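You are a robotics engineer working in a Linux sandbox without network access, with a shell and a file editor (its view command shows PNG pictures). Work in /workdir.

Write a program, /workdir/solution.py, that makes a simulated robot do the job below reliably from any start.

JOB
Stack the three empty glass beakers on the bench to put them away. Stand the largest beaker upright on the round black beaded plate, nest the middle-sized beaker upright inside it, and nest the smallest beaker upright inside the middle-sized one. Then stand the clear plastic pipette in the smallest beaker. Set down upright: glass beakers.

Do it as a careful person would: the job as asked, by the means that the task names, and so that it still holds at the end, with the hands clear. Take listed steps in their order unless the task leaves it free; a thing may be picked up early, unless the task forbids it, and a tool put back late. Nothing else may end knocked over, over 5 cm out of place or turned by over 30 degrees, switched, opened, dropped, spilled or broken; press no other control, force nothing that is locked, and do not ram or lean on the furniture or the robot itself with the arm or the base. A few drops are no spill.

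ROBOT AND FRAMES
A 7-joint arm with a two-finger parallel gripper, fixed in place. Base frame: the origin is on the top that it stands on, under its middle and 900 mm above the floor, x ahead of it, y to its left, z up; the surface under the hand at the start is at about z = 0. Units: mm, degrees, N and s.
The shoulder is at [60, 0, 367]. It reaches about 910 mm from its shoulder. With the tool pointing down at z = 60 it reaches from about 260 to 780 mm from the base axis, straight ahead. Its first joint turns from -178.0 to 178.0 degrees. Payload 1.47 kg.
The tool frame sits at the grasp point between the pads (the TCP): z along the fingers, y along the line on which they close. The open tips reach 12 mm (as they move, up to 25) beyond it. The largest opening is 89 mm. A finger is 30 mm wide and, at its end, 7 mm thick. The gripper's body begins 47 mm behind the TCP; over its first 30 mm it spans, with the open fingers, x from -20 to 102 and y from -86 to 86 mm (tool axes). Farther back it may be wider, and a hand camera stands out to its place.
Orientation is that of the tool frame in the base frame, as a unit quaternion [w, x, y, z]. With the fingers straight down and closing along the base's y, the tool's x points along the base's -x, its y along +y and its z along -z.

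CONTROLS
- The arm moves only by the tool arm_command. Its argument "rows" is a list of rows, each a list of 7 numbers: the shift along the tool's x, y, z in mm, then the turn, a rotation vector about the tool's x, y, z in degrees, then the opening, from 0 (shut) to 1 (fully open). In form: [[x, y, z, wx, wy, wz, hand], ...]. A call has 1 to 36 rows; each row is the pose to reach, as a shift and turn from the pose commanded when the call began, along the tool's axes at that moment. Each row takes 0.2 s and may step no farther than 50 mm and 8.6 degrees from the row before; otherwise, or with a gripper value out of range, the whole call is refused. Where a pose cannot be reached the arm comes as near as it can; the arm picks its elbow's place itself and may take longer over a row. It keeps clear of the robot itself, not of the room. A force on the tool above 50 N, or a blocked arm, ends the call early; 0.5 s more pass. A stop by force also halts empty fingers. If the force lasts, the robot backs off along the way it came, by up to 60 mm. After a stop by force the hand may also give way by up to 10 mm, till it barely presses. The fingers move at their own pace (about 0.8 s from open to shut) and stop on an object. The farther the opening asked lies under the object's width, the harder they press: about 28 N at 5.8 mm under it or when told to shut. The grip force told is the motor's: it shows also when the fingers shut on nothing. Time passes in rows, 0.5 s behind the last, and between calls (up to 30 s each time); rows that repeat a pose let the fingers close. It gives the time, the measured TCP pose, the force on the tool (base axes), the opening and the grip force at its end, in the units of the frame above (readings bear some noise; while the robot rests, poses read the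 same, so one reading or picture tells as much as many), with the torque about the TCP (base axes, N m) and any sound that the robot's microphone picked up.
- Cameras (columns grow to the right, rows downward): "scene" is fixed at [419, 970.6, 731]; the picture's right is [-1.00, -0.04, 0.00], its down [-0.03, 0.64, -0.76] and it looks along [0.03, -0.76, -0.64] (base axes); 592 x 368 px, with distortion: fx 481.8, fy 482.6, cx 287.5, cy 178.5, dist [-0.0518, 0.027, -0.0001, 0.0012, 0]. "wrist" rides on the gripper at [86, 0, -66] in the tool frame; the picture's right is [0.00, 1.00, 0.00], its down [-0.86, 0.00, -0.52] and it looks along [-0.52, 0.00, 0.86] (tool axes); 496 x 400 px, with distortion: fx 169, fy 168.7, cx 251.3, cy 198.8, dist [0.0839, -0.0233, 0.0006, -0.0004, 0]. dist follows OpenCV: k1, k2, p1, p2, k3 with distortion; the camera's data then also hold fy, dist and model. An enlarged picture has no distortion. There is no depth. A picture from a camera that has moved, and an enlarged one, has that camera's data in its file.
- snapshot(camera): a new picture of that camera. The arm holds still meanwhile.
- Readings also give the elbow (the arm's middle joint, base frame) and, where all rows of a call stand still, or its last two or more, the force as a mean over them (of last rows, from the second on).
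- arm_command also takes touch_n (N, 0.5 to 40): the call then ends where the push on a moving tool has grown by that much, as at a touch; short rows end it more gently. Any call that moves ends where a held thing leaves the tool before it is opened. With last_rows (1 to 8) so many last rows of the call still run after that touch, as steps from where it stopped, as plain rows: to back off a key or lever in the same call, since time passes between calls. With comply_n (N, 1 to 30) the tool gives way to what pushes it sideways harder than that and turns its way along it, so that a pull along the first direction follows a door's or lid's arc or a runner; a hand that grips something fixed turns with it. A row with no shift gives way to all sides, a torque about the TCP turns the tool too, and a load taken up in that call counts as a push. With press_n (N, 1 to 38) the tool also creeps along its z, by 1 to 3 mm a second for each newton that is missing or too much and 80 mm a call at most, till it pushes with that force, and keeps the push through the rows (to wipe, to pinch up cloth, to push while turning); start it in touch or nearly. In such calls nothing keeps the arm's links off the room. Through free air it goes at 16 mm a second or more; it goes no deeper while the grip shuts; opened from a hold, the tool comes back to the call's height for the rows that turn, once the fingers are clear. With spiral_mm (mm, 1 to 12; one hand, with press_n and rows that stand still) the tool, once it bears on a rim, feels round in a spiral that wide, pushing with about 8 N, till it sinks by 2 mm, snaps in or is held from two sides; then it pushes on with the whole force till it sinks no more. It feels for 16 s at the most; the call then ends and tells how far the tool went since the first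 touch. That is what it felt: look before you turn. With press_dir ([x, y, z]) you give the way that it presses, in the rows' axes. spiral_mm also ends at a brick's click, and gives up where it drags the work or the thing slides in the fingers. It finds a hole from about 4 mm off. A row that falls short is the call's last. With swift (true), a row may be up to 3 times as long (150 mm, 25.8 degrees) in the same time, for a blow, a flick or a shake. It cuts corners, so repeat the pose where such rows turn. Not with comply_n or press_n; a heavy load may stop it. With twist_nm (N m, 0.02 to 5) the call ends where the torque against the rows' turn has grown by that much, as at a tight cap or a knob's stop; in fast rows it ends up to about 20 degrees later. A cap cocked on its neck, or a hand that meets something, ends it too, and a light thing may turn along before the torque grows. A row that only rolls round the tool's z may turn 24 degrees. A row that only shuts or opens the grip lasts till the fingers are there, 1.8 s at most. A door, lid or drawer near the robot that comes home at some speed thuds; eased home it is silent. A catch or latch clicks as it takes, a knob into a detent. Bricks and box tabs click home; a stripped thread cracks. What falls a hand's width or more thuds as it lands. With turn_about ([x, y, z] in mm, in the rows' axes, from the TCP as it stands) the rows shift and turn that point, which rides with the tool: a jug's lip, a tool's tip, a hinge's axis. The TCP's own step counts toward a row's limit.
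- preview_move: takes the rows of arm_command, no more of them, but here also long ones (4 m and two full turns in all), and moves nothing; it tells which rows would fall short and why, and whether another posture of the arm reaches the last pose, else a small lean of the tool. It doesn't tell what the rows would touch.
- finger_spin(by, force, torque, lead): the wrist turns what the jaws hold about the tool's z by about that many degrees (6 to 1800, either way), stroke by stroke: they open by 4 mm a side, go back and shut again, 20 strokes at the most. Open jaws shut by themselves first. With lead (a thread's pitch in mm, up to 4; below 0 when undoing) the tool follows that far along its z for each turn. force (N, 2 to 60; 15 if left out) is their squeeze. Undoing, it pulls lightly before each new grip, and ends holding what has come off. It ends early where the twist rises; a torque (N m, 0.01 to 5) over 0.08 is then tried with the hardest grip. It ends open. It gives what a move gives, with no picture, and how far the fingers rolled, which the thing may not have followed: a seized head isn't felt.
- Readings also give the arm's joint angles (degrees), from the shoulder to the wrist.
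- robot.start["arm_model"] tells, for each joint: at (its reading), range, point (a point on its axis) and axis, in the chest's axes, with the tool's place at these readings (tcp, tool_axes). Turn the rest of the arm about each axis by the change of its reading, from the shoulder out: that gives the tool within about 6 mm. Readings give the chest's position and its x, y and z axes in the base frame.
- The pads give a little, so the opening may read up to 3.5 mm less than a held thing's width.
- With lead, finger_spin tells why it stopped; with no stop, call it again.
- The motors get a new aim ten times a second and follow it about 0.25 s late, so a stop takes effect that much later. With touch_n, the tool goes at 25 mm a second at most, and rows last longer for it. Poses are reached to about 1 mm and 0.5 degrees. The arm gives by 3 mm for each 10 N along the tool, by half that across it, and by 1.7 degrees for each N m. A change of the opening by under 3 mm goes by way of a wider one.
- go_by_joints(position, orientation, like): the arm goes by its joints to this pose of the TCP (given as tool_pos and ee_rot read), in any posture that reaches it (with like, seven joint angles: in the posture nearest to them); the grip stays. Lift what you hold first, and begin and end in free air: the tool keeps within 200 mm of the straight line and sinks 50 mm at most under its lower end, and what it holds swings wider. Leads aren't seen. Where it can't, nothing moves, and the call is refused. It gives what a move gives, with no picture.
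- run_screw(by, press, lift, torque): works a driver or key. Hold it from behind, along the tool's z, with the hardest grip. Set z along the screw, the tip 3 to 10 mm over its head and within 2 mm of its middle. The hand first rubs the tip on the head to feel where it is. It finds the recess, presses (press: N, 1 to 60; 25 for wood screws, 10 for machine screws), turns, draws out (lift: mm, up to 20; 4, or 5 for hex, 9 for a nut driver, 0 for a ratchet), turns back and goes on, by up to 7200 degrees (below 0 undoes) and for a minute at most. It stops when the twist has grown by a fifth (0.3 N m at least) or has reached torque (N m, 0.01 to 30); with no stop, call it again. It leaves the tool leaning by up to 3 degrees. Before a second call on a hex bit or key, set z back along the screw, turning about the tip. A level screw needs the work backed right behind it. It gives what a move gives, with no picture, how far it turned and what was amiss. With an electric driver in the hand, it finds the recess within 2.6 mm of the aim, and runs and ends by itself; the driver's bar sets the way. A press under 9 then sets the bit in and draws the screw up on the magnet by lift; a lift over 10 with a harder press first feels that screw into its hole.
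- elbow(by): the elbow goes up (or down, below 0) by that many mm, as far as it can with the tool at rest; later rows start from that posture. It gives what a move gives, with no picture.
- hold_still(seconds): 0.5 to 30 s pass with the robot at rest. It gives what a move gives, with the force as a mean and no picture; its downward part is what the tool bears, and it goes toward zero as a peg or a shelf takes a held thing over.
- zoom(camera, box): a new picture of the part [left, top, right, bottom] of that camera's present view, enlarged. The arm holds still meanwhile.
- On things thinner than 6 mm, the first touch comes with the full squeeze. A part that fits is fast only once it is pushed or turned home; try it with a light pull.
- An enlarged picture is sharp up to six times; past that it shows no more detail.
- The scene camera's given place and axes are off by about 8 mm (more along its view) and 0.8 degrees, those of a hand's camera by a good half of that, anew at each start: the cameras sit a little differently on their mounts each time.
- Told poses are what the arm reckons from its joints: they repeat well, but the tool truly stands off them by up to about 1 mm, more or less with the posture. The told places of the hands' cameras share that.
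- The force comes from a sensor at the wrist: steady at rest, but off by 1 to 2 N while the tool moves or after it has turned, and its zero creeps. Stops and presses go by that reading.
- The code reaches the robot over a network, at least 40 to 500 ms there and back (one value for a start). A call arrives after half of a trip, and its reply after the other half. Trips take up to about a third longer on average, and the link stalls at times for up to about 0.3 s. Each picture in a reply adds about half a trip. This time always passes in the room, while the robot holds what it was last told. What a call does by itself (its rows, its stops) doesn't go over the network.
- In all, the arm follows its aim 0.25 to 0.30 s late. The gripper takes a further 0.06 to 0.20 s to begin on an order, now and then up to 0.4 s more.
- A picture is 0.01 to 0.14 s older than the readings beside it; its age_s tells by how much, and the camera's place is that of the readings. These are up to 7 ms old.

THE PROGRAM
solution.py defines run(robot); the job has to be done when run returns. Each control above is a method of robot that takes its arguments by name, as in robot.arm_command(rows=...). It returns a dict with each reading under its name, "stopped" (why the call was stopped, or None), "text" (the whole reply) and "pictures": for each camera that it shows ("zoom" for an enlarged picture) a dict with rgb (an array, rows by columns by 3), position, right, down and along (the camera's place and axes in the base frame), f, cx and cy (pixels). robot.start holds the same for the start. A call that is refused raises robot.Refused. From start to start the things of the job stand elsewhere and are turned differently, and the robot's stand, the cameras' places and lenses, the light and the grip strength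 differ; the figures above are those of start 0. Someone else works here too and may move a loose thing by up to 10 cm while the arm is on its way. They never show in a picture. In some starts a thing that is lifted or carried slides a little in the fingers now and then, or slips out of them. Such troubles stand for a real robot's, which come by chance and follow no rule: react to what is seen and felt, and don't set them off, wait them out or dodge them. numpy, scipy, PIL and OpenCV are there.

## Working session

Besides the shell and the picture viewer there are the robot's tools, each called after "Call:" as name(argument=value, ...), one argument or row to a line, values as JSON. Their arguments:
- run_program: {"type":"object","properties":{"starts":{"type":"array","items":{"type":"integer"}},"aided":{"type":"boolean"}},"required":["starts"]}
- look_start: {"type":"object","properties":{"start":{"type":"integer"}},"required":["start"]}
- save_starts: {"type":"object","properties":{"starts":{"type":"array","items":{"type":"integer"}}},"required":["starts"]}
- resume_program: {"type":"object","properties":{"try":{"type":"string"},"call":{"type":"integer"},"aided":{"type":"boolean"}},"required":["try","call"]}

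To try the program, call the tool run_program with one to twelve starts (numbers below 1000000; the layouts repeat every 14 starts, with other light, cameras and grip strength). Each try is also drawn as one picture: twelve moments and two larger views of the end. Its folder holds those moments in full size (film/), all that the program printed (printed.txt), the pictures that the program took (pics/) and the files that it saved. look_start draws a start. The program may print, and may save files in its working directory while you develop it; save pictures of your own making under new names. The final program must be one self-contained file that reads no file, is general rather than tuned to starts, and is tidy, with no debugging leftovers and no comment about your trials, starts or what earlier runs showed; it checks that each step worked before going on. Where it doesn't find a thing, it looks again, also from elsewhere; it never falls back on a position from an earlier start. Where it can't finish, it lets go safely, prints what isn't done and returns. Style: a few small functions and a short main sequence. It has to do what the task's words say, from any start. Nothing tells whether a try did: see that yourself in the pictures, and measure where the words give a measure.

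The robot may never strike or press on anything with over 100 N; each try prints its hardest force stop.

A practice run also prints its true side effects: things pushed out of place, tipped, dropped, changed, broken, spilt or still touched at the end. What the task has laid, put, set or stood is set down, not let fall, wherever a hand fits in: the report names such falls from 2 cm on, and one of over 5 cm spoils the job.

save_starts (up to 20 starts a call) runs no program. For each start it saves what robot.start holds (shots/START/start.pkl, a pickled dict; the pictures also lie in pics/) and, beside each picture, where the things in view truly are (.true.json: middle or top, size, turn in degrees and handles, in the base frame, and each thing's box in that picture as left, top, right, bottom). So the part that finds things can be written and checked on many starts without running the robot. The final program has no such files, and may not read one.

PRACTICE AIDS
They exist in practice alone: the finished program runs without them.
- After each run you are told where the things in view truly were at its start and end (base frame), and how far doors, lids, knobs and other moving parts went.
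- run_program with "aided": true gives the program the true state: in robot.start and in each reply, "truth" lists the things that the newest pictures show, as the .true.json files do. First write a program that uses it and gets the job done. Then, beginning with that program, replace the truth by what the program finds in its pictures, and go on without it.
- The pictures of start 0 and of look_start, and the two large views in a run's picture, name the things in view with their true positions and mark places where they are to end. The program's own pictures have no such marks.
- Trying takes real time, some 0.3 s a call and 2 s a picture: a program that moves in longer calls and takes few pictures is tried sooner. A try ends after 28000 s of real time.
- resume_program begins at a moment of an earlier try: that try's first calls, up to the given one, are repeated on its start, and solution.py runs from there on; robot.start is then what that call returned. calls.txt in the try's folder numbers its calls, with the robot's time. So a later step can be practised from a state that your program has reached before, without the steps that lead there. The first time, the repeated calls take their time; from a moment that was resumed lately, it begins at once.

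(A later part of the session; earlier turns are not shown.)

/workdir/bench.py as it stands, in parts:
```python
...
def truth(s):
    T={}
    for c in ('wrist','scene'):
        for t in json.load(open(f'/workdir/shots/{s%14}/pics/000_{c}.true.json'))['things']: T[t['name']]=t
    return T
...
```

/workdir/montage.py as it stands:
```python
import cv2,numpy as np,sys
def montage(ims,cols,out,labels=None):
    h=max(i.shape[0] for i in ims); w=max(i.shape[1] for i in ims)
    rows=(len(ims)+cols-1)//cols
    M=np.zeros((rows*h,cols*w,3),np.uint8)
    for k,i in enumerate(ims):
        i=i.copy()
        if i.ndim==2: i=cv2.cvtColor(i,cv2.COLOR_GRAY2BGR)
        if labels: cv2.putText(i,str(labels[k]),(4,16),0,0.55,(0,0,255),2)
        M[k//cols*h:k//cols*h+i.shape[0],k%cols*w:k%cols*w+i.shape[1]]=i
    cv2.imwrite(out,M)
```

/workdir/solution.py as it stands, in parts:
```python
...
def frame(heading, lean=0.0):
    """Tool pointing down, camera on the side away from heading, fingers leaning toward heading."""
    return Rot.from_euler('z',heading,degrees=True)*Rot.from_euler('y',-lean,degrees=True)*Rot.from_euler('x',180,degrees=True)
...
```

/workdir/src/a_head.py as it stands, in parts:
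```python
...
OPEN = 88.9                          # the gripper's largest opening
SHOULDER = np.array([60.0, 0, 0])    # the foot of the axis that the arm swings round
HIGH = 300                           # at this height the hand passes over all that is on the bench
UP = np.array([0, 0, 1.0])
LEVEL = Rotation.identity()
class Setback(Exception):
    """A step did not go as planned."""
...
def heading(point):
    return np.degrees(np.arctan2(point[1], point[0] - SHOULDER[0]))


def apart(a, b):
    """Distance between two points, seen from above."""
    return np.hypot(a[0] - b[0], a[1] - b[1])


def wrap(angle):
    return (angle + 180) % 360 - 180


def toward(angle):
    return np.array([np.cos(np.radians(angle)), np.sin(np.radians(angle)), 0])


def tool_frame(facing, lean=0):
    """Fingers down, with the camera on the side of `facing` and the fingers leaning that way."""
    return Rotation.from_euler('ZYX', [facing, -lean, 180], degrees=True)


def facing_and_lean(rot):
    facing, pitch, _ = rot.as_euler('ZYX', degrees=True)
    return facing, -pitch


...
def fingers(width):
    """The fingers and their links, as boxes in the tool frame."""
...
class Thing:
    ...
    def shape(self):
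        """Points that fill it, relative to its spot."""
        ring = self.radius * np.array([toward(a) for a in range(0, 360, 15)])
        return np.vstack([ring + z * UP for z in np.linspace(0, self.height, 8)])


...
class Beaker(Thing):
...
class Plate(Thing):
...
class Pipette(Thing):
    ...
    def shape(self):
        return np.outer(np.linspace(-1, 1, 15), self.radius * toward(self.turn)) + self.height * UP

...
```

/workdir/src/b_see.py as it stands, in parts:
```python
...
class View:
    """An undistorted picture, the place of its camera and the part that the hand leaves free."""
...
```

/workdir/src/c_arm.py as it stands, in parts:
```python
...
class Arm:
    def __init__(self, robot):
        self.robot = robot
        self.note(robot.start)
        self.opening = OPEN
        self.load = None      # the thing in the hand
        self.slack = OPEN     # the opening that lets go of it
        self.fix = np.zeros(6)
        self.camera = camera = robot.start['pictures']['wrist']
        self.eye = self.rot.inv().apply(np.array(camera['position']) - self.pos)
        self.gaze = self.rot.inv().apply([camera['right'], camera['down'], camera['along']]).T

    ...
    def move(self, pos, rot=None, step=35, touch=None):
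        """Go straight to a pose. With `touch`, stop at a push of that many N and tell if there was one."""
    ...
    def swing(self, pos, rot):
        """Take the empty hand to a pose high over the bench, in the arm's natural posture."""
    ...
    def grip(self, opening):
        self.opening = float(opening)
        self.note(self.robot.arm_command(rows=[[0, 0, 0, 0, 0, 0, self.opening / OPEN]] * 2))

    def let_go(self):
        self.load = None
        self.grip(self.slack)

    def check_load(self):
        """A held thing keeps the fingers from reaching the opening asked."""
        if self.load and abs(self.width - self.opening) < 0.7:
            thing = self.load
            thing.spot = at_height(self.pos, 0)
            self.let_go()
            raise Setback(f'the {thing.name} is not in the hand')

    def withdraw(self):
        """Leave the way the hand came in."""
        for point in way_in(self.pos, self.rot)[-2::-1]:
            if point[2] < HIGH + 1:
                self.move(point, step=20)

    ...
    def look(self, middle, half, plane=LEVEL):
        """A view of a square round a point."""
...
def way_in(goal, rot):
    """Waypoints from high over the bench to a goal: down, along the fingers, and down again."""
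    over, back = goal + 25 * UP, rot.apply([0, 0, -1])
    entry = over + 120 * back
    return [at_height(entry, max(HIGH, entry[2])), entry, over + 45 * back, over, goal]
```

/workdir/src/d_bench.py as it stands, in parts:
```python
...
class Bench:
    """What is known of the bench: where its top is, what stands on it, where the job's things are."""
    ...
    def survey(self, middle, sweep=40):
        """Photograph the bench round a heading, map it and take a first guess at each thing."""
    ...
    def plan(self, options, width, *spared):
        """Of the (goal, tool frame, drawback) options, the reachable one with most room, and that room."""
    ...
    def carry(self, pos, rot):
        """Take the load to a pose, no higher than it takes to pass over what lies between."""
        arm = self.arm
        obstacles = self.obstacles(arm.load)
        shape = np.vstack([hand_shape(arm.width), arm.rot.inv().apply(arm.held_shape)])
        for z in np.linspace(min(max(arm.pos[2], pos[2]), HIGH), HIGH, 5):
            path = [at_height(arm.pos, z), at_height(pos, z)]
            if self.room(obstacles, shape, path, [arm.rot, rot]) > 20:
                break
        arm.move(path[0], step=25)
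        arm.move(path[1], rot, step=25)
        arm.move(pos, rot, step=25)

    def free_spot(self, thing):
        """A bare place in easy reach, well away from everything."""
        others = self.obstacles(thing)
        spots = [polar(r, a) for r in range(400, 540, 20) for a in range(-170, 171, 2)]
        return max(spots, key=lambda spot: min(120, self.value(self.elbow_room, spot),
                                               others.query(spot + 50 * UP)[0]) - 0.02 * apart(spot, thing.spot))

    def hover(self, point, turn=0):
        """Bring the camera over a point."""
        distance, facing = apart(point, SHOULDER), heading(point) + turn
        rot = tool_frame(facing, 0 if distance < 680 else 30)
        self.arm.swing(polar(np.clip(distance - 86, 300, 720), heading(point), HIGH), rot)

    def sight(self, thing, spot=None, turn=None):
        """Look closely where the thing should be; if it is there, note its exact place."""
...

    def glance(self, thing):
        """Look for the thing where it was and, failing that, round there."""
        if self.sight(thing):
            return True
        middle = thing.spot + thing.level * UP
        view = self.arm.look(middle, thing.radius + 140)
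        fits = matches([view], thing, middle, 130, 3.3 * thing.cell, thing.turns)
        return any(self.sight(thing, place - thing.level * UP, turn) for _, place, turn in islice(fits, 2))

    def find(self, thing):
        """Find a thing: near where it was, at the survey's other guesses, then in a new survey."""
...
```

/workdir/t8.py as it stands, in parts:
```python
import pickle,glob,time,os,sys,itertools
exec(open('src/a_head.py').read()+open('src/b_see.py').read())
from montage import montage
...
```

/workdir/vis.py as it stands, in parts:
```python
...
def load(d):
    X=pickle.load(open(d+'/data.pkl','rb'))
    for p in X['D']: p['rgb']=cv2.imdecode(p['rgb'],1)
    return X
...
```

```bash
cd /workdir; python3 - <<'E'
s=open('src/a_head.py').read()
s=s.replace('''def tool_frame(''','''def polar(distance, angle, z=0):
    return SHOULDER + distance * toward(angle) + z * UP


def at_height(point, z):
    return np.array([point[0], point[1], z], float)


def tool_frame(''')
open('src/a_head.py','w').write(s)
s=open('src/c_arm.py').read()
s=s.replace('''        self.slack = OPEN     # the opening that lets go of it
''','''        self.slack = OPEN     # the opening that lets go of it
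        self.origin = None    # the tool's pose when it took hold
''')
s=s.replace('''    def let_go(self):''','''    def take_hold(self, thing, opening):
        self.slack, self.origin = self.opening, (self.pos, self.rot)
        self.grip(opening)
        self.load = thing
        self.check_load()

    def in_hand(self, points):
        """Points of the load, given where it was picked up, in the tool frame."""
        pos, rot = self.origin
        return rot.inv().apply(points - pos)

    def let_go(self):''')
open('src/c_arm.py','w').write(s)
s=open('src/d_bench.py').read()
s=s.replace("arm.rot.inv().apply(arm.held_shape)","arm.in_hand(arm.load.spot + arm.load.shape())")
s=s.replace('''    def glance(self, thing):''','''    def sight_tilted(self, thing, poses):
        """The best (score, middle, plane) of a long thing in the air, tried near each (middle, plane)."""
        middles = np.array([middle for middle, _ in poses])
        view = self.arm.look(middles.mean(0), thing.radius + 25, poses[len(poses) // 2][1])
        fits = [(*next(matches([view], thing, middle, 12, 0.8, np.arange(-6, 7, 1.5), plane)), plane)
                for middle, plane in poses]
        score, middle, turn, plane = max(fits, key=lambda fit: fit[0])
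        return score, middle, plane * Rotation.from_euler('z', turn, degrees=True)

    def glance(self, thing):''')
open('src/d_bench.py','w').write(s)
E
cat > src/e_job.py <<'E'
# ---------------------------------------------------------------- the steps of the job

def grasp(bench, thing, offset, rot, slack, hold):
    """Close in on a thing, looking again at each stage as it may get moved; grip it and lift it."""
    arm = bench.arm
    arm.grip(slack)
    top, entry = way_in(thing.spot + offset, rot)[:2]
    arm.swing(top, rot)
    arm.move(entry, rot)
    for stage in (2, 3, 3):
        if not bench.sight(thing):
            raise Setback(f'the {thing.name} has been moved')
        point = way_in(thing.spot + offset, rot)[stage]
        if arm.move(point, rot, touch=5) and np.linalg.norm(point - arm.pos) > 3:
            raise Setback(f'the hand met something on its way to the {thing.name}')
    goal = thing.spot + offset
    arm.move(goal, rot, touch=4)
    if arm.pos[2] > goal[2] + 8:
        raise Setback(f'the fingers did not get down to the {thing.name}')
    arm.take_hold(thing, hold)
    over, _, entry = way_in(arm.pos, rot)[3:0:-1]
    arm.move(over, step=8)
    arm.move(entry if abs(facing_and_lean(rot)[1]) > 5 else over + 20 * UP, step=20)


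def take_from_outside(bench, beaker):
    offset, slack = (beaker.height - 22) * UP, min(OPEN, 2 * beaker.radius + 20)
    options = [(beaker.spot + offset, tool_frame(heading(beaker.spot) + yaw, lean), abs(yaw) / 15 + lean / 8)
               for yaw in range(-75, 76, 15) for lean in (0, 15, 25, 35, 45, 55)]
    rot, _ = bench.plan(options, slack, beaker)
    if rot is None:
        raise Setback(f'the {beaker.name} is out of reach')
    grasp(bench, beaker, offset, rot, slack, 2 * beaker.radius - 10)


def take_from_within(bench, beaker):
    """Where the hand cannot come straight down on the beaker, it is first put in a better place."""
    offset = (beaker.height + 2) * UP
    for least_room in (10, 0):
        options = [(beaker.spot + offset, tool_frame(heading(beaker.spot) + yaw), abs(yaw) / 25)
                   for yaw in range(-100, 101, 25)]
        rot, room = bench.plan(options, beaker.spread, beaker)
        if rot is not None and room >= least_room:
            return grasp(bench, beaker, offset, rot, 0, beaker.spread)
        take_from_outside(bench, beaker)
        put_aside(bench)
        bench.find(beaker)
    raise Setback(f'the {beaker.name} cannot be reached from above')


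def frame_for(bench, goal, lean, *spared):
    """A tool frame for bringing the load to a goal: across the arm, where the wrist turns freely."""
    arm = bench.arm
    now = wrap(facing_and_lean(arm.rot)[0] - heading(arm.pos))
    options = [(goal, tool_frame(heading(goal) + yaw, lean), abs(yaw - now) / 20)
               for yaw in (-95, -70, -45, 45, 70, 95) if abs(yaw - now) < 140]
    rot, _ = bench.plan(options, arm.slack, arm.load, *spared)
    if rot is None:
        raise Setback(f'the {arm.load.name} cannot be brought to its place')
    return rot


def put_aside(bench):
    """Set the load down on a free part of the bench, as it was picked up."""
    arm, thing = bench.arm, bench.arm.load
    pos, rot = arm.origin
    spot = bench.free_spot(thing)
    goal = at_height(spot, pos[2] - thing.spot[2])
    new = frame_for(bench, goal, facing_and_lean(rot)[1])
    bench.carry(goal + 30 * UP, new)
    arm.move(goal - 8 * UP, touch=3)
    swivel = new * rot.inv()
    thing.spot = at_height(spot + swivel.apply(thing.spot - pos), 0)
    thing.turn += facing_and_lean(swivel)[0]
    arm.let_go()
    arm.withdraw()


def line_up(bench, base, offset, rot):
    """Bring the hand to base.spot + offset, following the base if it gets moved."""
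    arm = bench.arm
    for _ in range(3):
        bench.carry(base.spot + offset + 45 * UP, rot)
        if bench.sight(base):
            arm.move(base.spot + offset, rot, step=20)
            if bench.sight(base):
                return
        arm.move(at_height(arm.pos, max(HIGH, arm.pos[2])), step=25)
        if not bench.glance(base):
            break
    raise Setback(f'the {base.name} is not where it was')


def nest(bench, beaker, stack):
    """Stand a beaker on or in the last thing of the stack."""
    arm, base = bench.arm, stack[-1]
    bench.find(beaker)
    (take_from_within if beaker.spread else take_from_outside)(bench, beaker)
    held = arm.origin[0][2] - beaker.spot[2]
    brim = max(thing.spot[2] + thing.height for thing in stack) - base.spot[2]
    rot = frame_for(bench, base.spot + (base.floor + held) * UP, facing_and_lean(arm.rot)[1], *stack)
    line_up(bench, base, (brim + held + 20) * UP, rot)
    for nudge in (0 * UP, *(2 * toward(angle) for angle in (0, 180, 90, 270))):
        foot = base.spot + nudge + held * UP
        arm.move(foot + (max(brim, base.height) + 8) * UP, rot, step=15)
        arm.move(foot + (base.floor - 8) * UP, rot, touch=3)
        if arm.pos[2] - foot[2] < min(base.height - 4, 35):
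            beaker.spot = base.spot + base.floor * UP
            arm.let_go()
            return arm.withdraw()
    raise Setback(f'the {beaker.name} catches on the {base.name}')


def is_nested(bench, beaker, base):
    bench.hover(base.spot)
    if not (bench.glance(base) and bench.sight(beaker, base.spot + base.floor * UP)):
        return False
    return apart(beaker.spot, base.spot) < 9


def take_pipette(bench, pipette):
    """Grip the bulb with the hand leaning toward the tip, so that it can be stood up by a small turn."""
    bench.find(pipette)
    offset = 59 * toward(pipette.turn) + 27 * UP
    options = [(pipette.spot + offset, tool_frame(pipette.turn + 180 + yaw, 30), abs(yaw) / 2)
               for yaw in (0, -8, 8, -16, 16)]
    rot, _ = bench.plan(options, 28, pipette)
    if rot is None:
        raise Setback(f'the {pipette.name} is out of reach')
    grasp(bench, pipette, offset, rot, 28, 0)


def pipette_in_hand(bench, pipette):
    """The pipette's tip and the way it points, in the tool frame: it may have swivelled in the fingers."""
    arm = bench.arm
    pivot = arm.pos + arm.rot.apply(arm.in_hand(pipette.spot + 55 * toward(pipette.turn) + 6 * UP) * [1, 0, 1])
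    planes = [arm.rot * Rotation.from_euler('y', 150 + tilt, degrees=True) for tilt in np.arange(-24, 25, 3)]
    score, middle, plane = bench.sight_tilted(pipette, [(pivot - p.apply([55, 0, 0]), p) for p in planes])
    if score < 0.25:
        raise Setback(f'the {pipette.name} is askew in the hand')
    way = plane.apply([-1, 0, 0])
    return arm.rot.inv().apply([middle + pipette.radius * way - arm.pos, way])


def stand(bench, pipette, stack):
    """Slide the pipette into the last beaker, tip first, at the slant at which it will rest."""
    arm, base = bench.arm, stack[-1]
    take_pipette(bench, pipette)
    rot = frame_for(bench, base.spot + 150 * UP, -33, *stack)
    ahead = toward(facing_and_lean(rot)[0])
    bench.carry(base.spot - 60 * ahead + (HIGH - 20) * UP, rot)
    tip, way = pipette_in_hand(bench, pipette)
    rot = tool_frame(facing_and_lean(rot)[0], 26 - np.degrees(np.arctan2(way[0], way[2])))
    offset = -rot.apply(tip)
    line_up(bench, base, offset - 6 * ahead + 100 * UP, rot)
    mouth, foot = base.spot + offset - 6 * ahead + 50 * UP, base.spot + offset + 14 * ahead + 7 * UP
    for point in (mouth, foot):
        arm.move(point, rot, touch=3)
    if arm.pos[2] > foot[2] + 15:
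        raise Setback(f'the {pipette.name} catches on the beakers')
    arm.let_go()
    arm.move(arm.pos - rot.apply(60 * UP), step=12)
    arm.withdraw()


def is_standing(bench, pipette, base):
    bench.hover(base.spot)
    if not bench.glance(base):
        return False
    planes = [Rotation.from_euler('ZY', [side, -63], degrees=True) for side in range(0, 360, 15)]
    poses = [(base.spot + 73 * UP + 16 * toward(side), plane) for side, plane in zip(range(0, 360, 15), planes)]
    return bench.sight_tilted(pipette, poses)[0] > 0.3


def recover(bench):
    """After a setback: put down what is in the hand and get clear."""
    arm = bench.arm
    if arm.load:
        arm.move(arm.pos + 30 * UP, step=15)
        put_aside(bench)
    else:
        arm.withdraw()


def achieve(bench, step, check, thing, stack):
    """Do a step, and again if need be, until a look shows that it has worked."""
    for _ in range(6):
        try:
            recover(bench)
            step(bench, thing, stack)
            if check(bench, thing, stack[-1]):
                return True
        except (Setback, bench.arm.robot.Refused) as trouble:
            print(f'Setback: {trouble}.')
    return False


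def first_heading(robot, plate):
    """The direction of the plate, roughly, from the pictures at hand."""
    views = [View(picture) for picture in robot.start['pictures'].values()]
    fits = [next(matches([view], plate, plate.level * UP, 900, 5, plate.turns)) for view in views]
    return heading(max(fits, key=lambda fit: fit[0])[1])


def run(robot):
    plate = Plate('plate', 62.5, 21)
    large = Beaker('large beaker', 36.2, 95, floor=4)
    middle = Beaker('middle-sized beaker', 27.2, 73, floor=5, spread=20)
    small = Beaker('small beaker', 23.2, 60, floor=4, spread=12)
    pipette = Pipette('pipette', 78, 13)
    things = [plate, large, middle, small, pipette]
    bench = Bench(Arm(robot), things)
    bench.survey(first_heading(robot, plate))
    bench.find(plate)
    for k, thing in enumerate(things[1:], 1):
        step, check = (stand, is_standing) if thing is pipette else (nest, is_nested)
        if not achieve(bench, step, check, thing, things[:k]):
            print('Not done:', ', '.join(f'the {left.name}' for left in things[k:]))
            break
    else:
        print('The beakers are nested on the plate and the pipette stands in the smallest.')
    recover(bench)
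E
cat > src/z_dev.py <<'E'

# ================= dev logging =================
import builtins, time, pickle, traceback, functools
_log=open('log.txt','w'); _G={'t':{},'clock':0,'n':0,'pic':0,'views':[]}
_N={'large beaker':'large glass beaker','middle-sized beaker':'glass beaker','small beaker':'small glass beaker','plate':'beaded black coaster','pipette':'short plastic pipette'}
def print(*a): builtins.print(f"[{_G['clock']:.0f} c{_G['n']} p{_G['pic']}]",*a,file=_log,flush=True)
def _r(x,n=0): return np.round(x,n).tolist() if n else np.round(x).astype(int).tolist()
class _Proxy:
    def __init__(s,r): s._r=r; s.start=r.start; s.Refused=r.Refused; s._see(r.start)
    def _see(s,rep):
        for t in rep.get('truth') or []: _G['t'][t['name']]=dict(t,at=_G['n'])
        _G['clock']=rep.get('clock',_G['clock']); _G['pic']+=len(rep.get('pictures') or {})
    def __getattr__(s,k):
        def f(**kw):
            _G['n']+=1
            try: rep=getattr(s._r,k)(**kw)
            except s.Refused as e: print('REFUSED',k,str(e)[:150]); raise
            s._see(rep)
            snd=[l for l in rep['text'].split('\n') if 'sound' in l.lower() or 'heard' in l.lower()]
            if rep.get('stopped') or snd: print('  stop',k,(rep.get('stopped') or '')[:70],snd,rep.get('tool_pos'),rep.get('wrist_force'),'w',rep.get('width'))
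            _G['rep']=rep if 'tool_pos' in rep else _G.get('rep')
            return rep
        return f
def _tr(thing):
    t=_G['t'].get(_N[thing.name]); return '' if t is None else f"truth{'' if t['at']==_G['n'] else '(old)'} {_r(t['centre'])} tilt {t['tilt']} yaw {t['yaw']}"
_m=matches
def matches(views,thing,middle,reach,cell,turns,plane=LEVEL):
    for k,f in enumerate(_m(views,thing,middle,reach,cell,turns,plane)):
        if plane is LEVEL and k<3: print('   ','fine' if cell==thing.cell else 'coarse',thing.name[:5],f'{f[0]:.2f}',_r(f[1],1),round(float(f[2])),_tr(thing) if k==0 else '','cam',_r(views[0].eye[2]))
        yield f
def _wrap(o,name,show):
    f=getattr(o,name) if o else globals()[name]
    def g(*a,**k):
        t=time.time(); r=f(*a,**k); print(name,show(r,*a),f'{time.time()-t:.0f}s'); return r
    setattr(o,name,g) if o else globals().__setitem__(name,g)
_wrap(Bench,'plan',lambda r,b,o,*a:None if r[0] is None else f'yaw {wrap(facing_and_lean(r[0])[0]-heading(o[0][0])):.0f} lean {facing_and_lean(r[0])[1]:.0f} room {r[1]:.0f} r {apart(o[0][0],SHOULDER):.0f}')
_wrap(Bench,'free_spot',lambda r,*a:_r(r))
_wrap(Bench,'carry',lambda r,b,*a:(_r(b.arm.pos),_r(_G['rep']['joint angles']),b.arm.width))
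_wrap(Bench,'sight_tilted',lambda r,b,t,*a:(round(float(r[0]),2),_r(r[1]),_r(r[2].as_euler('ZYX',degrees=True)),_tr(t)))
_wrap(Arm,'take_hold',lambda r,a,*x:(_r(a.pos,1),a.width,_r(_G['rep']['joint angles'])))
_wrap(Arm,'let_go',lambda r,a,*x:(_r(a.pos,1),a.width))
_wrap(None,'calibrate',lambda r,*a:_r(r,1))
_wrap(None,'first_heading',lambda r,*a:_r(r))
_wrap(None,'pipette_in_hand',lambda r,*a:(_r(r[0]),_r(r[1],2)))
for _k in ('is_nested','is_standing'): _wrap(None,_k,lambda r,*a:r)
def _dump(r,b,*a):
    enc=lambda v:dict(v.__dict__,rgb=cv2.imencode('.png',v.rgb)[1],free=cv2.imencode('.png',v.free)[1])
    pickle.dump(dict(wide=[enc(v) for v in b.wide],T=_G['t'],clutter=b.clutter,top=b.top,room=b.elbow_room,things=[(t.name,t.spot,t.turn) for t in b.things]),open('survey.pkl','wb')); return len(b.clutter)
_wrap(Bench,'survey',_dump)
_run=run
def run(robot):
    t=time.time()
    try: _run(_Proxy(robot))
    except Exception: print(traceback.format_exc())
    print('END real',round(time.time()-t))
E
cat > mk.sh <<'E'
#!/bin/bash
# mk.sh dev|final
cd /workdir
if [ "$1" = dev ]; then cat src/[a-e]_*.py src/z_dev.py > solution.py; else cat src/[a-e]_*.py > solution.py; fi
python3 -m pyflakes solution.py 2>/dev/null | head; python3 -c "import ast;ast.parse(open('solution.py').read())"; wc -l solution.py
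E
chmod +x mk.sh; ./mk.sh dev
cat > t12.py <<'E'
exec(open('src/a_head.py').read()+open('src/b_see.py').read())
import pickle,bench as B
plate=Plate('plate',62.5,21)
for s in range(20):
    st=pickle.load(open(f'shots/{s}/start.pkl','rb')); c=B.truth(s)['beaded black coaster']['centre']
    fits=[next(matches([View(p)],plate,11*UP,900,5,plate.turns)) for p in st['pictures'].values()]
    print(s,[(k,round(float(f[0]),2),int(apart(f[1],c))) for k,f in zip(st['pictures'],fits)])
E
python3 t12.py
```

```text
846 solution.py
0 [('scene', 0.94, 10), ('wrist', 0.93, 4)]
1 [('scene', 0.95, 20), ('wrist', 0.95, 7)]
2 [('scene', 0.93, 25), ('wrist', 0.94, 0)]
3 [('scene', 0.83, 9), ('wrist', 0.49, 607)]
4 [('scene', 0.93, 22), ('wrist', 0.96, 5)]
5 [('scene', 0.96, 18), ('wrist', 0.95, 7)]
6 [('scene', 0.92, 11), ('wrist', 0.95, 7)]
7 [('scene', 0.92, 14), ('wrist', 0.87, 11)]
8 [('scene', 0.93, 31), ('wrist', 0.62, 9)]
9 [('scene', 0.94, 26), ('wrist', 0.89, 3)]
10 [('scene', 0.92, 16), ('wrist', 0.88, 2)]
11 [('scene', 0.94, 23), ('wrist', 0.93, 12)]
12 [('scene', 0.96, 11), ('wrist', 0.72, 6)]
13 [('scene', 0.96, 6), ('wrist', 0.92, 13)]
14 [('scene', 0.94, 15), ('wrist', 0.91, 1)]
15 [('scene', 0.95, 10), ('wrist', 0.9, 10)]
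16 [('scene', 0.94, 5), ('wrist', 0.93, 10)]
17 [('scene', 0.91, 8), ('wrist', 0.88, 7)]
18 [('scene', 0.94, 20), ('wrist', 0.85, 21)]
19 [('scene', 0.93, 18), ('wrist', 0.93, 7)]
```

Call:
run_program(
  starts=[0,8],
  aided=true,
)

```text
start 0: the program ran to its end; ended at 122 s after 88 calls; force stops 0; side effects: none; picture: runs/010_start0/film.png
truly, at the start (base frame, mm): large glass beaker middle [646.0, 519.0, 48.0], turned -124.0 degrees; beaded black coaster middle [321.0, 300.0, 11.0], turned -152.0 degrees; glass beaker middle [664.0, 330.0, 37.0], turned 116.0 degrees; small glass beaker middle [407.0, 405.0, 30.0], turned 113.0 degrees; short plastic pipette middle [278.0, 52.0, 5.0], turned 132.0 degrees; magnetic stir bar middle [417.0, 147.0, 4.0], turned -25.0 degrees; scale tare button middle [558.0, 128.0, 19.0], slid to -0.0 (shut 0.0, open 2.0); stirrer speed dial middle [365.0, -23.0, 57.0], turned to 0.0 degrees (shut 0.0, open 270.0); magnetic stirrer middle [438.0, -42.0, 25.0], turned -135.0 degrees
truly, at the end (base frame, mm): large glass beaker middle [689.0, 586.0, 48.0], turned -128.0 degrees; beaded black coaster middle [321.0, 300.0, 11.0], turned -152.0 degrees; glass beaker middle [664.0, 330.0, 37.0], turned 116.0 degrees; small glass beaker middle [407.0, 405.0, 30.0], turned 113.0 degrees; short plastic pipette middle [278.0, 52.0, 5.0], turned 132.0 degrees; stirring rod middle [682.0, 449.0, 3.0], turned 45.0 degrees; alcohol pump middle [826.0, 277.0, 199.0], slid to -0.0 (shut 0.0, open 13.0); alcohol dispenser middle [841.0, 262.0, 84.0], turned -135.0 degrees
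truly, parts that move: scale tare button slides from 0 (shut) to 2 (open) mm: -0 at the start, -0 to -0 on the way, -0 at the end; stirrer speed dial turns from 0 (shut) to 270 (open) degrees: 0 at the start, 0 to 0 on the way, 0 at the end; alcohol pump slides from 0 (shut) to 13 (open) mm: -0 at the start, -0 to -0 on the way, -0 at the end

start 8: the program ran to its end; ended at 702 s after 457 calls; force stops 0; side effects: none; picture: runs/010_start8/film.png
truly, at the start (base frame, mm): large glass beaker middle [690.0, 38.0, 48.0], turned -144.0 degrees; beaded black coaster middle [272.0, -49.0, 11.0], turned -89.0 degrees; glass beaker middle [827.0, -220.0, 37.0], turned -146.0 degrees; small glass beaker middle [536.0, 50.0, 30.0], turned 93.0 degrees; short plastic pipette middle [183.0, -160.0, 5.0], turned 87.0 degrees
truly, at the end (base frame, mm): large glass beaker middle [273.0, -50.0, 55.0], turned 155.0 degrees; beaded black coaster middle [272.0, -49.0, 11.0], turned -89.0 degrees; glass beaker middle [271.0, -48.0, 48.0], turned 128.0 degrees; small glass beaker middle [271.0, -48.0, 45.0], turned 4.0 degrees; short plastic pipette middle [447.0, -206.0, 5.0], turned 154.0 degrees; magnetic stir bar middle [348.0, -191.0, 4.0], turned -70.0 degrees; scale tare button middle [435.0, -304.0, 19.0], slid to -0.0 (shut 0.0, open 2.0); alcohol pump middle [730.0, -388.0, 199.0], slid to -0.0 (shut 0.0, open 13.0); stirring rod middle [750.0, -165.0, 3.0], turned 0.0 degrees; scale middle [490.0, -390.0, 9.0], turned 180.0 degrees; stirrer speed dial middle [192.0, -274.0, 57.0], turned to 0.0 degrees (shut 0.0, open 270.0)
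truly, parts that move: stirrer speed dial turns from 0 (shut) to 270 (open) degrees: 0 at the start, 0 to 0 on the way, 0 at the end; scale tare button slides from 0 (shut) to 2 (open) mm: -0 at the start, -0 to -0 on the way, -0 at the end; alcohol pump slides from 0 (shut) to 13 (open) mm: -0 at the start, -0 to -0 on the way, -0 at the end; atomiser button slides from 0 (shut) to 5 (open) mm: -0 at the start, -0 to -0 on the way, -0 at the end
```

```bash
cd /workdir; cut -c1-190 runs/010_start0/log.txt | head -70; echo; grep -v "coarse" runs/010_start8/log.txt | cut -c1-190 | head -130
```

```text
[0 c0 p2]     coarse plate 0.94 [325.0, 310.0, 11.0] 0 truth [321, 300, 11] tilt 0 yaw -152.0 cam 731
[0 c0 p2]     coarse plate 0.93 [325.0, 300.0, 11.0] 0 truth [321, 300, 11] tilt 0 yaw -152.0 cam 425
[0 c0 p2] first_heading 49 0s
[38 c50 p33] calibrate [-0.3, -2.2, -4.4, 0.4, -0.1, -0.3] 10s
[38 c50 p33]     coarse plate 0.75 [322.7, 299.2, 11.0] 0 truth [321, 300, 11] tilt 0 yaw -152.0 cam 388
[38 c50 p33]     coarse plate 0.25 [101.6, 121.0, 11.0] 0  cam 388
[38 c50 p33]     coarse plate 0.22 [636.2, 187.0, 11.0] 0  cam 388
[38 c50 p33]     coarse large 0.29 [646.4, 520.3, 94.0] -135 truth [646, 519, 48] tilt 0 yaw -124.0 cam 388
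[38 c50 p33]     coarse large 0.14 [358.3, -239.1, 94.0] 45  cam 388
[38 c50 p33]     coarse large 0.13 [695.9, -97.5, 94.0] 135  cam 388
[38 c50 p33]     coarse middl 0.31 [664.3, 331.2, 72.0] 135 truth [664, 330, 37] tilt 0 yaw 116.0 cam 388
[38 c50 p33]     coarse middl 0.27 [356.4, -248.0, 72.0] -90  cam 388
[38 c50 p33]     coarse middl 0.16 [430.6, 45.1, 72.0] 0  cam 388
[38 c50 p33]     coarse small 0.39 [405.9, 405.4, 59.0] 90 truth [407, 405, 30] tilt 0 yaw 113.0 cam 388
[38 c50 p33]     coarse small 0.18 [662.3, 334.1, 59.0] -135  cam 388
[38 c50 p33]     coarse small 0.17 [360.3, -19.3, 59.0] -180  cam 388
[38 c50 p33]     coarse pipet 0.59 [277.2, 53.0, 5.0] 42 truth [278, 52, 5] tilt 88 yaw 132.0 cam 388
[38 c50 p33]     coarse pipet 0.37 [237.6, 15.4, 5.0] 42  cam 388
[38 c50 p33]     coarse pipet 0.32 [698.9, 171.8, 5.0] 135  cam 388
[38 c50 p33] survey 138400 70s
[73 c54 p34]     fine plate 0.81 [320.7, 300.2, 11.0] 0 truth [321, 300, 11] tilt 0 yaw -152.0 cam 369
[76 c57 p35]     fine large 0.69 [645.8, 519.7, 94.0] -120 truth [646, 519, 48] tilt 0 yaw -124.0 cam 404
[76 c57 p35] plan yaw 0 lean 25 room 0 r 783 1s
[83 c62 p36]     fine large 0.62 [646.1, 519.7, 94.0] -120 truth [646, 519, 48] tilt 0 yaw -124.0 cam 307
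[89 c65 p37]     fine large 0.09 [659.9, 514.9, 94.0] -120 truth [689, 586, 48] tilt 0 yaw -128.0 cam 239
[89 c65 p37] Setback: the large beaker has been moved.
[97 c72 p38]     fine large 0.08 [646.7, 526.0, 94.0] 15 truth [689, 586, 48] tilt 0 yaw -128.0 cam 405
[99 c74 p39]     coarse large 0.50 [688.7, 586.0, 94.0] -135 truth [689, 586, 48] tilt 0 yaw -128.0 cam 405
[100 c76 p40]     fine large 0.60 [688.7, 586.0, 94.0] -135 truth [689, 586, 48] tilt 0 yaw -128.0 cam 405
[100 c76 p40] plan None 3s
[100 c76 p40] Setback: the large beaker is out of reach.
[106 c79 p41]     fine large 0.61 [689.0, 586.0, 94.0] -135 truth [689, 586, 48] tilt 0 yaw -128.0 cam 405
[106 c79 p41] plan None 2s
[106 c79 p41] Setback: the large beaker is out of reach.
[112 c82 p42]     fine large 0.61 [689.0, 586.0, 94.0] -135 truth [689, 586, 48] tilt 0 yaw -128.0 cam 405
[112 c82 p42] plan None 2s
[112 c82 p42] Setback: the large beaker is out of reach.
[117 c85 p43]     fine large 0.61 [689.0, 586.0, 94.0] -135 truth [689, 586, 48] tilt 0 yaw -128.0 cam 405
[117 c85 p43] plan None 3s
[117 c85 p43] Setback: the large beaker is out of reach.
[122 c88 p44]     fine large 0.61 [689.0, 586.0, 94.0] -135 truth [689, 586, 48] tilt 0 yaw -128.0 cam 405
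[122 c88 p44] plan None 3s
[122 c88 p44] Setback: the large beaker is out of reach.
[122 c88 p44] Not done: the large beaker, the middle-sized beaker, the small beaker, the pipette
[122 c88 p44] END real 145

[0 c0 p2] first_heading -5 0s
[37 c57 p38] calibrate [-1.6, 1.9, 3.6, -0.1, 0.3, -0.1] 14s
[37 c57 p38] survey 129383 75s
[72 c61 p39]     fine plate 0.79 [271.9, -48.7, 11.0] 0 truth [272, -49, 11] tilt 0 yaw -89.0 cam 364
[76 c64 p40]     fine large 0.64 [690.6, 37.9, 94.0] -150 truth [690, 38, 48] tilt 0 yaw -144.0 cam 364
[76 c64 p40] plan yaw 0 lean -0 room 1 r 632 1s
[83 c69 p41]     fine large 0.58 [689.7, 38.2, 94.0] -150 truth [690, 38, 48] tilt 0 yaw -144.0 cam 283
[88 c72 p42]     fine large 0.50 [690.0, 38.2, 94.0] -150 truth [690, 38, 48] tilt 0 yaw -144.0 cam 207
[92 c75 p43]     fine large 0.35 [690.3, 38.5, 94.0] -180 truth [690, 38, 48] tilt 0 yaw -144.0 cam 161
[98 c78 p43] take_hold ([690.2, 38.3, 74.0], 70.8, [3, 51, 0, 85, 0, 44, 0]) 2s
[100 c80 p43] plan yaw -45 lean 0 room 0 r 217 0s
[109 c83 p43] carry ([272, -49, 160], [-10, -35, -5, 179, -6, 36, 49], 70.8) 10s
[110 c85 p44]     fine plate 0.63 [271.9, -48.7, 11.0] 0 truth [272, -49, 11] tilt 0 yaw -89.0 cam 225
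[112 c88 p45]     fine plate 0.67 [272.9, -49.7, 11.0] 0 truth [272, -49, 11] tilt 0 yaw -89.0 cam 179
[115 c90 p45]   stop arm_command stopped in row 1: the force on the tool changed by as much as was aske [] [273.3, -50.3, 80.8] [0.0, 0.4, 0.2] w 70.8
[116 c91 p45] let_go ([272.5, -49.7, 80.6], 88.8) 1s
[124 c98 p46]     fine plate 0.71 [271.9, -48.7, 11.0] 0 truth [272, -49, 11] tilt 0 yaw -89.0 cam 364
[125 c100 p47]     fine large 0.48 [272.2, -49.0, 101.0] 150 truth [273, -50, 55] tilt 0 yaw 155.0 cam 364
[125 c100 p47] is_nested True 4s
[129 c103 p48]     fine middl 0.64 [827.3, -219.9, 72.0] -150 truth [827, -220, 37] tilt 0 yaw -146.0 cam 396
[129 c103 p48] plan None 1s
[129 c103 p48] plan yaw 0 lean 25 room 1 r 798 1s
[137 c108 p49]     fine middl 0.63 [827.0, -219.9, 72.0] -150 truth [827, -220, 37] tilt 0 yaw -146.0 cam 278
[142 c111 p50]     fine middl 0.64 [827.3, -219.6, 72.0] -150 truth [827, -220, 37] tilt 0 yaw -146.0 cam 209
[147 c114 p51]     fine middl 0.51 [827.0, -219.6, 72.0] -150 truth [827, -220, 37] tilt 0 yaw -146.0 cam 169
[151 c117 p51] take_hold ([827.2, -219.0, 50.8], 52.0, [-15, 79, -2, 45, 2, 31, 0]) 1s
[155 c119 p51] free_spot [560, -143, 0] 0s
[155 c119 p51] plan yaw -45 lean 25 room 2 r 520 0s
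[162 c122 p51] carry ([559, -143, 82], [12, 33, -27, 128, -42, 8, 92], 52.0) 8s
[164 c123 p51]   stop arm_command stopped in row 2: the force on the tool changed by as much as was aske [] [559.5, -143.6, 50.7] [0.1, 0.1, 0.6] w 52.0
[165 c124 p51] let_go ([559.5, -143.6, 50.7], 74.0) 1s
[174 c131 p52]     fine middl 0.63 [559.5, -143.5, 72.0] 165 truth [559, -143, 37] tilt 0 yaw 170.0 cam 364
[174 c131 p52] plan yaw 0 lean -0 room 0 r 520 0s
[180 c136 p53]     fine middl 0.62 [558.9, -143.2, 72.0] 165 truth [559, -143, 37] tilt 0 yaw 170.0 cam 285
[185 c139 p54]     fine middl 0.51 [558.6, -142.9, 72.0] 165 truth [559, -143, 37] tilt 0 yaw 170.0 cam 208
[190 c142 p55]     fine middl 0.41 [559.2, -142.9, 72.0] -165 truth [559, -143, 37] tilt 0 yaw 170.0 cam 164
[194 c145 p55] take_hold ([559.0, -143.6, 75.7], 17.6, [-15, 34, -1, 117, 1, 30, 0]) 1s
[196 c147 p55] plan yaw -45 lean -0 room 0 r 218 0s
[203 c150 p55] carry ([272, -49, 243], [-17, -51, 4, 171, 4, 60, 42], 18.0) 9s
[204 c152 p56]     fine large 0.48 [273.1, -49.0, 101.0] 150 truth [273, -50, 55] tilt 0 yaw 155.0 cam 307
[208 c155 p57]     fine large 0.43 [272.8, -49.0, 101.0] 135 truth [273, -50, 55] tilt 0 yaw 155.0 cam 262
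[214 c157 p57]   stop arm_command stopped in row 4: the force on the tool changed by as much as was aske [] [272.9, -48.8, 86.3] [-0.3, 0.1, -0.7] w 17.2
[216 c158 p57] let_go ([272.9, -48.8, 86.2], 0.0) 1s
[224 c165 p58]     fine large 0.46 [272.2, -49.3, 101.0] 165 truth [273, -50, 55] tilt 0 yaw 155.0 cam 364
[226 c167 p59]     fine middl 0.32 [270.7, -49.0, 83.0] 30 truth [272, -49, 48] tilt 0 yaw 128.0 cam 364
[226 c167 p59] is_nested True 6s
[229 c170 p60]     fine small 0.71 [536.0, 49.6, 59.0] 90 truth [536, 50, 30] tilt 0 yaw 93.0 cam 364
[229 c170 p60] plan yaw 0 lean -0 room 2 r 479 0s
[229 c170 p60] plan yaw -75 lean 55 room 30 r 479 1s
[238 c175 p61]     fine small 0.65 [536.6, 49.3, 59.0] 90 truth [536, 50, 30] tilt 0 yaw 93.0 cam 236
[243 c178 p62]     fine small 0.08 [540.2, 40.0, 59.0] -45 truth [442, 77, 30] tilt 0 yaw 92.0 cam 194
[243 c178 p62] Setback: the small beaker has been moved.
[254 c185 p63]     fine small 0.06 [544.1, 58.0, 59.0] -90 truth [442, 77, 30] tilt 0 yaw 92.0 cam 364
[257 c189 p65]     fine small 0.72 [441.5, 76.8, 59.0] 90 truth [442, 77, 30] tilt 0 yaw 92.0 cam 364
[257 c189 p65] plan yaw 0 lean -0 room 1 r 389 0s
[257 c189 p65] plan yaw -75 lean 55 room 22 r 389 1s
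[266 c194 p66]     fine small 0.68 [442.7, 76.8, 59.0] 90 truth [442, 77, 30] tilt 0 yaw 92.0 cam 237
[271 c197 p67]     fine small 0.71 [442.7, 76.5, 59.0] 90 truth [442, 77, 30] tilt 0 yaw 92.0 cam 193
[275 c200 p68]     fine small 0.62 [443.0, 76.8, 59.0] 90 truth [442, 77, 30] tilt 0 yaw 92.0 cam 167
[280 c203 p68] take_hold ([442.7, 76.9, 38.2], 44.8, [33, 39, 3, 130, -75, 59, 168]) 2s
[284 c205 p68] free_spot [460, -14, 0] 0s
[284 c205 p68] plan yaw -95 lean 55 room 1 r 400 0s
[291 c208 p68] carry ([460, -14, 68], [23, 39, -3, 120, -51, 65, 159], 44.8) 11s
[293 c209 p68]   stop arm_command stopped in row 2: the force on the tool changed by as much as was aske [] [460.0, -14.6, 37.5] [0.1, 0.2, -0.3] w 44.8
[295 c210 p68] let_go ([460.0, -14.7, 37.5], 66.8) 2s
[305 c217 p69]     fine small 0.64 [460.3, -14.6, 59.0] 56 truth [460, -15, 30] tilt 0 yaw 60.0 cam 364
[305 c217 p69] plan yaw 0 lean -0 room 0 r 401 0s
[311 c222 p70]     fine small 0.68 [459.7, -14.3, 59.0] 56 truth [460, -15, 30] tilt 0 yaw 60.0 cam 271
[316 c225 p71]     fine small 0.50 [459.7, -14.6, 59.0] 56 truth [460, -15, 30] tilt 0 yaw 60.0 cam 196
[321 c228 p72]     fine small 0.34 [459.7, -14.6, 59.0] 56 truth [460, -15, 30] tilt 0 yaw 60.0 cam 151
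[325 c231 p72] take_hold ([459.7, -14.9, 61.4], 9.6, [-3, 22, 1, 142, 1, 16, -1]) 1s
[327 c233 p72] plan yaw -45 lean -0 room 0 r 216 0s
[334 c236 p72] carry ([270, -49, 229], [-16, -49, 4, 172, 3, 58, 42], 9.6) 7s
[335 c238 p73]     fine middl 0.37 [271.9, -48.4, 83.0] 135 truth [272, -49, 48] tilt 0 yaw 128.0 cam 293
[338 c241 p74]     fine middl 0.37 [272.2, -48.4, 83.0] 135 truth [272, -49, 48] tilt 0 yaw 128.0 cam 247
[344 c243 p74]   stop arm_command stopped in row 3: the force on the tool changed by as much as was aske [] [272.0, -48.4, 75.6] [0.0, -0.1, -0.3] w 9.6
[345 c244 p74] let_go ([271.8, -48.5, 76.5], 0.0) 1s
[353 c251 p75]     fine middl 0.33 [270.1, -48.1, 83.0] 30 truth [271, -48, 48] tilt 0 yaw 128.0 cam 365
[355 c253 p76]     fine small 0.33 [271.3, -48.1, 75.0] -64 truth [271, -48, 45] tilt 0 yaw 4.0 cam 365
[355 c253 p76] is_nested True 7s
[358 c256 p77]     fine pipet 0.87 [184.1, -159.2, 5.0] -2 truth [183, -160, 5] tilt 88 yaw 87.0 cam 363
[358 c256 p77] plan yaw -140 lean 30 room 0 r 244 0s
[367 c261 p78]     fine pipet 0.81 [184.7, -159.8, 5.0] -2 truth [183, -160, 5] tilt 88 yaw 87.0 cam 252
[373 c264 p79]     fine pipet 0.83 [184.7, -159.8, 5.0] -2 truth [183, -160, 5] tilt 88 yaw 87.0 cam 187
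[377 c267 p80]     fine pipet 0.84 [185.3, -159.8, 5.0] -2 truth [183, -160, 5] tilt 88 yaw 87.0 cam 149
[380 c269 p80]   stop arm_command stopped in row 1: the force on the tool changed by as much as was aske [] [244.5, -161.8, 29.3] [0.3, 0.2, 1.1] w 28.0
[382 c270 p80] take_hold ([244.3, -161.7, 29.4], 12.0, [-26, 25, -5, 148, -22, 36, 171]) 2s
[385 c272 p80] plan yaw -95 lean -33 room 0 r 217 0s
[391 c275 p80] carry ([290, 9, 296], [-2, -56, -25, 167, 13, 66, 86], 12.0) 8s
[392 c277 p81] sight_tilted (0.24, [285, 5, 220], [80, -68, -7], 'truth [288, 3, 231] tilt 25 yaw 142.0') 6s
[392 c277 p81] Setback: the pipette is askew in the hand.
[397 c278 p81] free_spot [464, -116, 0] 0s
[397 c278 p81] plan yaw -95 lean 30 room 1 r 420 0s
[404 c281 p81] carry ([465, -116, 60], [-4, 30, -1, 128, -47, 41, 147], 12.0) 9s
[406 c282 p81]   stop arm_command stopped in row 2: the force on the tool changed by as much as was aske [] [464.2, -115.5, 29.7] [0.4, 0.4, 0.8] w 12.0
[407 c283 p81] let_go ([462.8, -114.9, 29.4], 28.4) 2s
[418 c290 p82]     fine pipet 0.85 [441.7, -171.0, 5.0] 69 truth [441, -173, 5] tilt 88 yaw 158.0 cam 364
[418 c290 p82] plan yaw -95 lean 30 room 1 r 419 0s
[426 c295 p83]     fine pipet 0.87 [441.7, -171.0, 5.0] 69 truth [441, -173, 5] tilt 88 yaw 158.0 cam 253
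[431 c298 p84]     fine pipet 0.86 [442.3, -170.4, 5.0] 69 truth [441, -173, 5] tilt 88 yaw 158.0 cam 188
[435 c301 p85]     fine pipet 0.87 [442.3, -170.4, 5.0] 69 truth [441, -173, 5] tilt 88 yaw 158.0 cam 148
[438 c303 p85]   stop arm_command stopped in row 1: the force on the tool changed by as much as was aske [] [463.7, -115.4, 29.4] [-0.3, 0.3, 0.6] w 28.4
[440 c304 p85] take_hold ([463.7, -115.5, 29.6], 12.4, [3, 35, -8, 127, -44, 36, 146]) 2s
[443 c306 p85] plan yaw -95 lean -33 room 0 r 217 0s
[449 c309 p85] carry ([290, 8, 296], [1, -58, -29, 167, 10, 66, 88], 12.4) 6s
[450 c311 p86] sight_tilted (0.23, [286, 4, 220], [81, -69, -8], 'truth [288, 2, 230] tilt 26 yaw 144.0') 5s
[450 c311 p86] Setback: the pipette is askew in the hand.
[454 c312 p86] free_spot [473, -150, 0] 0s
[454 c312 p86] plan yaw -95 lean 30 room 2 r 440 0s
[460 c315 p86] carry ([473, -151, 60], [0, 32, -9, 125, -40, 39, 141], 12.4) 7s
[462 c316 p86]   stop arm_command stopped in row 2: the force on the tool changed by as much as was aske [] [473.7, -150.2, 29.5] [0.1, 0.3, 1.2] w 12.4
[464 c317 p86] let_go ([472.9, -150.2, 29.6], 28.4) 1s
[474 c324 p87]     fine pipet 0.86 [448.3, -204.4, 5.0] 65 truth [448, -206, 5] tilt 88 yaw 154.0 cam 364
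[474 c324 p87] plan yaw -95 lean 30 room 1 r 440 0s
[482 c329 p88]     fine pipet 0.89 [448.9, -205.0, 5.0] 65 truth [448, -206, 5] tilt 88 yaw 154.0 cam 252
[488 c332 p89]     fine pipet 0.89 [448.9, -204.4, 5.0] 65 truth [448, -206, 5] tilt 88 yaw 154.0 cam 188
[492 c335 p90]     fine pipet 0.89 [449.5, -203.8, 5.0] 65 truth [448, -206, 5] tilt 88 yaw 154.0 cam 149
[495 c337 p90]   stop arm_command stopped in row 1: the force on the tool changed by as much as was aske [] [474.5, -149.8, 29.3] [-0.3, 0.4, 0.7] w 28.4
[497 c338 p90] take_hold ([474.6, -149.8, 29.4], 12.4, [-2, 38, -8, 123, -43, 37, 144]) 2s
[500 c340 p90] plan yaw -95 lean -33 room 0 r 217 0s
[506 c343 p90] carry ([290, 8, 296], [-2, -57, -26, 167, 12, 66, 86], 12.4) 6s
[507 c345 p91] sight_tilted (0.23, [285, 4, 220], [77, -69, -4], 'truth [288, 2, 229] tilt 26 yaw 142.0') 5s
[507 c345 p91] Setback: the pipette is askew in the hand.
[511 c346 p91] free_spot [473, -150, 0] 0s
[511 c346 p91] plan yaw -95 lean 30 room 1 r 440 0s
[518 c349 p91] carry ([471, -150, 59], [-5, 32, -5, 125, -43, 41, 143], 12.4) 11s
[520 c350 p91]   stop arm_command stopped in row 2: the force on the tool changed by as much as was aske [] [473.2, -150.3, 29.5] [0.2, 0.1, 0.7] w 12.4
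[522 c351 p91] let_go ([473.1, -150.4, 29.5], 28.4) 2s
[532 c358 p92]     fine pipet 0.87 [446.9, -205.0, 5.0] 65 truth [446, -207, 5] tilt 88 yaw 154.0 cam 364
[532 c358 p92] plan yaw -95 lean 30 room 1 r 439 0s
```

```bash
cd /workdir
cat > pm.py <<'E'
import sys,glob,cv2
from montage import montage
d=sys.argv[1]; f=sorted(glob.glob(d+'/pics/*.png'))
ims=[];lab=[]
for k in sys.argv[2:]:
    x=f[int(k)-1]; im=cv2.imread(x); s=400/max(im.shape[:2]); ims.append(cv2.resize(im,None,fx=s,fy=s,interpolation=cv2.INTER_AREA)); lab.append(k+' '+x.split('/')[-1])
montage(ims,4,'v/a.png',lab)
E
cat > hv.py <<'E'
import sys,pickle,cv2,numpy as np
from montage import montage
ims=[]
for d in sys.argv[1:]:
    X=pickle.load(open(d+'/survey.pkl','rb')); C=X['clutter']; hm=np.zeros(X['top'].shape)
    np.maximum.at(hm,((C[:,1]+1080)//6,(C[:,0]+1080)//6),C[:,2]+6)
    im=cv2.applyColorMap(np.uint8(hm),cv2.COLORMAP_TURBO); im[hm==0]=(X['top'][...,None]*80+(X['room']>0)[...,None]*40)[hm==0]
    for n,s,t in X['things']: cv2.circle(im,tuple(((s[:2]+1080)/6).astype(int)),5,(255,255,255),1)
    for v in X['wide']: cv2.circle(im,tuple(((v['eye'][:2]+1080)/6).astype(int)),1,(255,0,255),-1)
    ims.append(cv2.resize(im[::-1,150:],None,fx=2.4,fy=2.4,interpolation=0)[80:-80])
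if len(ims)<3: ims+=[np.vstack([cv2.imdecode(v['rgb'],1)[...,::-1] for v in X['wide'][k:k+2]]) for k in (0,2,4)]
montage(ims,3,'v/b.png')
E
ls runs/010_start8/pics | head -8; python3 pm.py runs/010_start8 45 47 56 57 59 73 74 75 76 80 81 86; python3 hv.py runs/010_start0 runs/010_start8
```

```text
000_scene.json
000_scene.png
000_wrist.json
000_wrist.png
005_zoom.json
005_zoom.png
006_zoom.json
006_zoom.png
```

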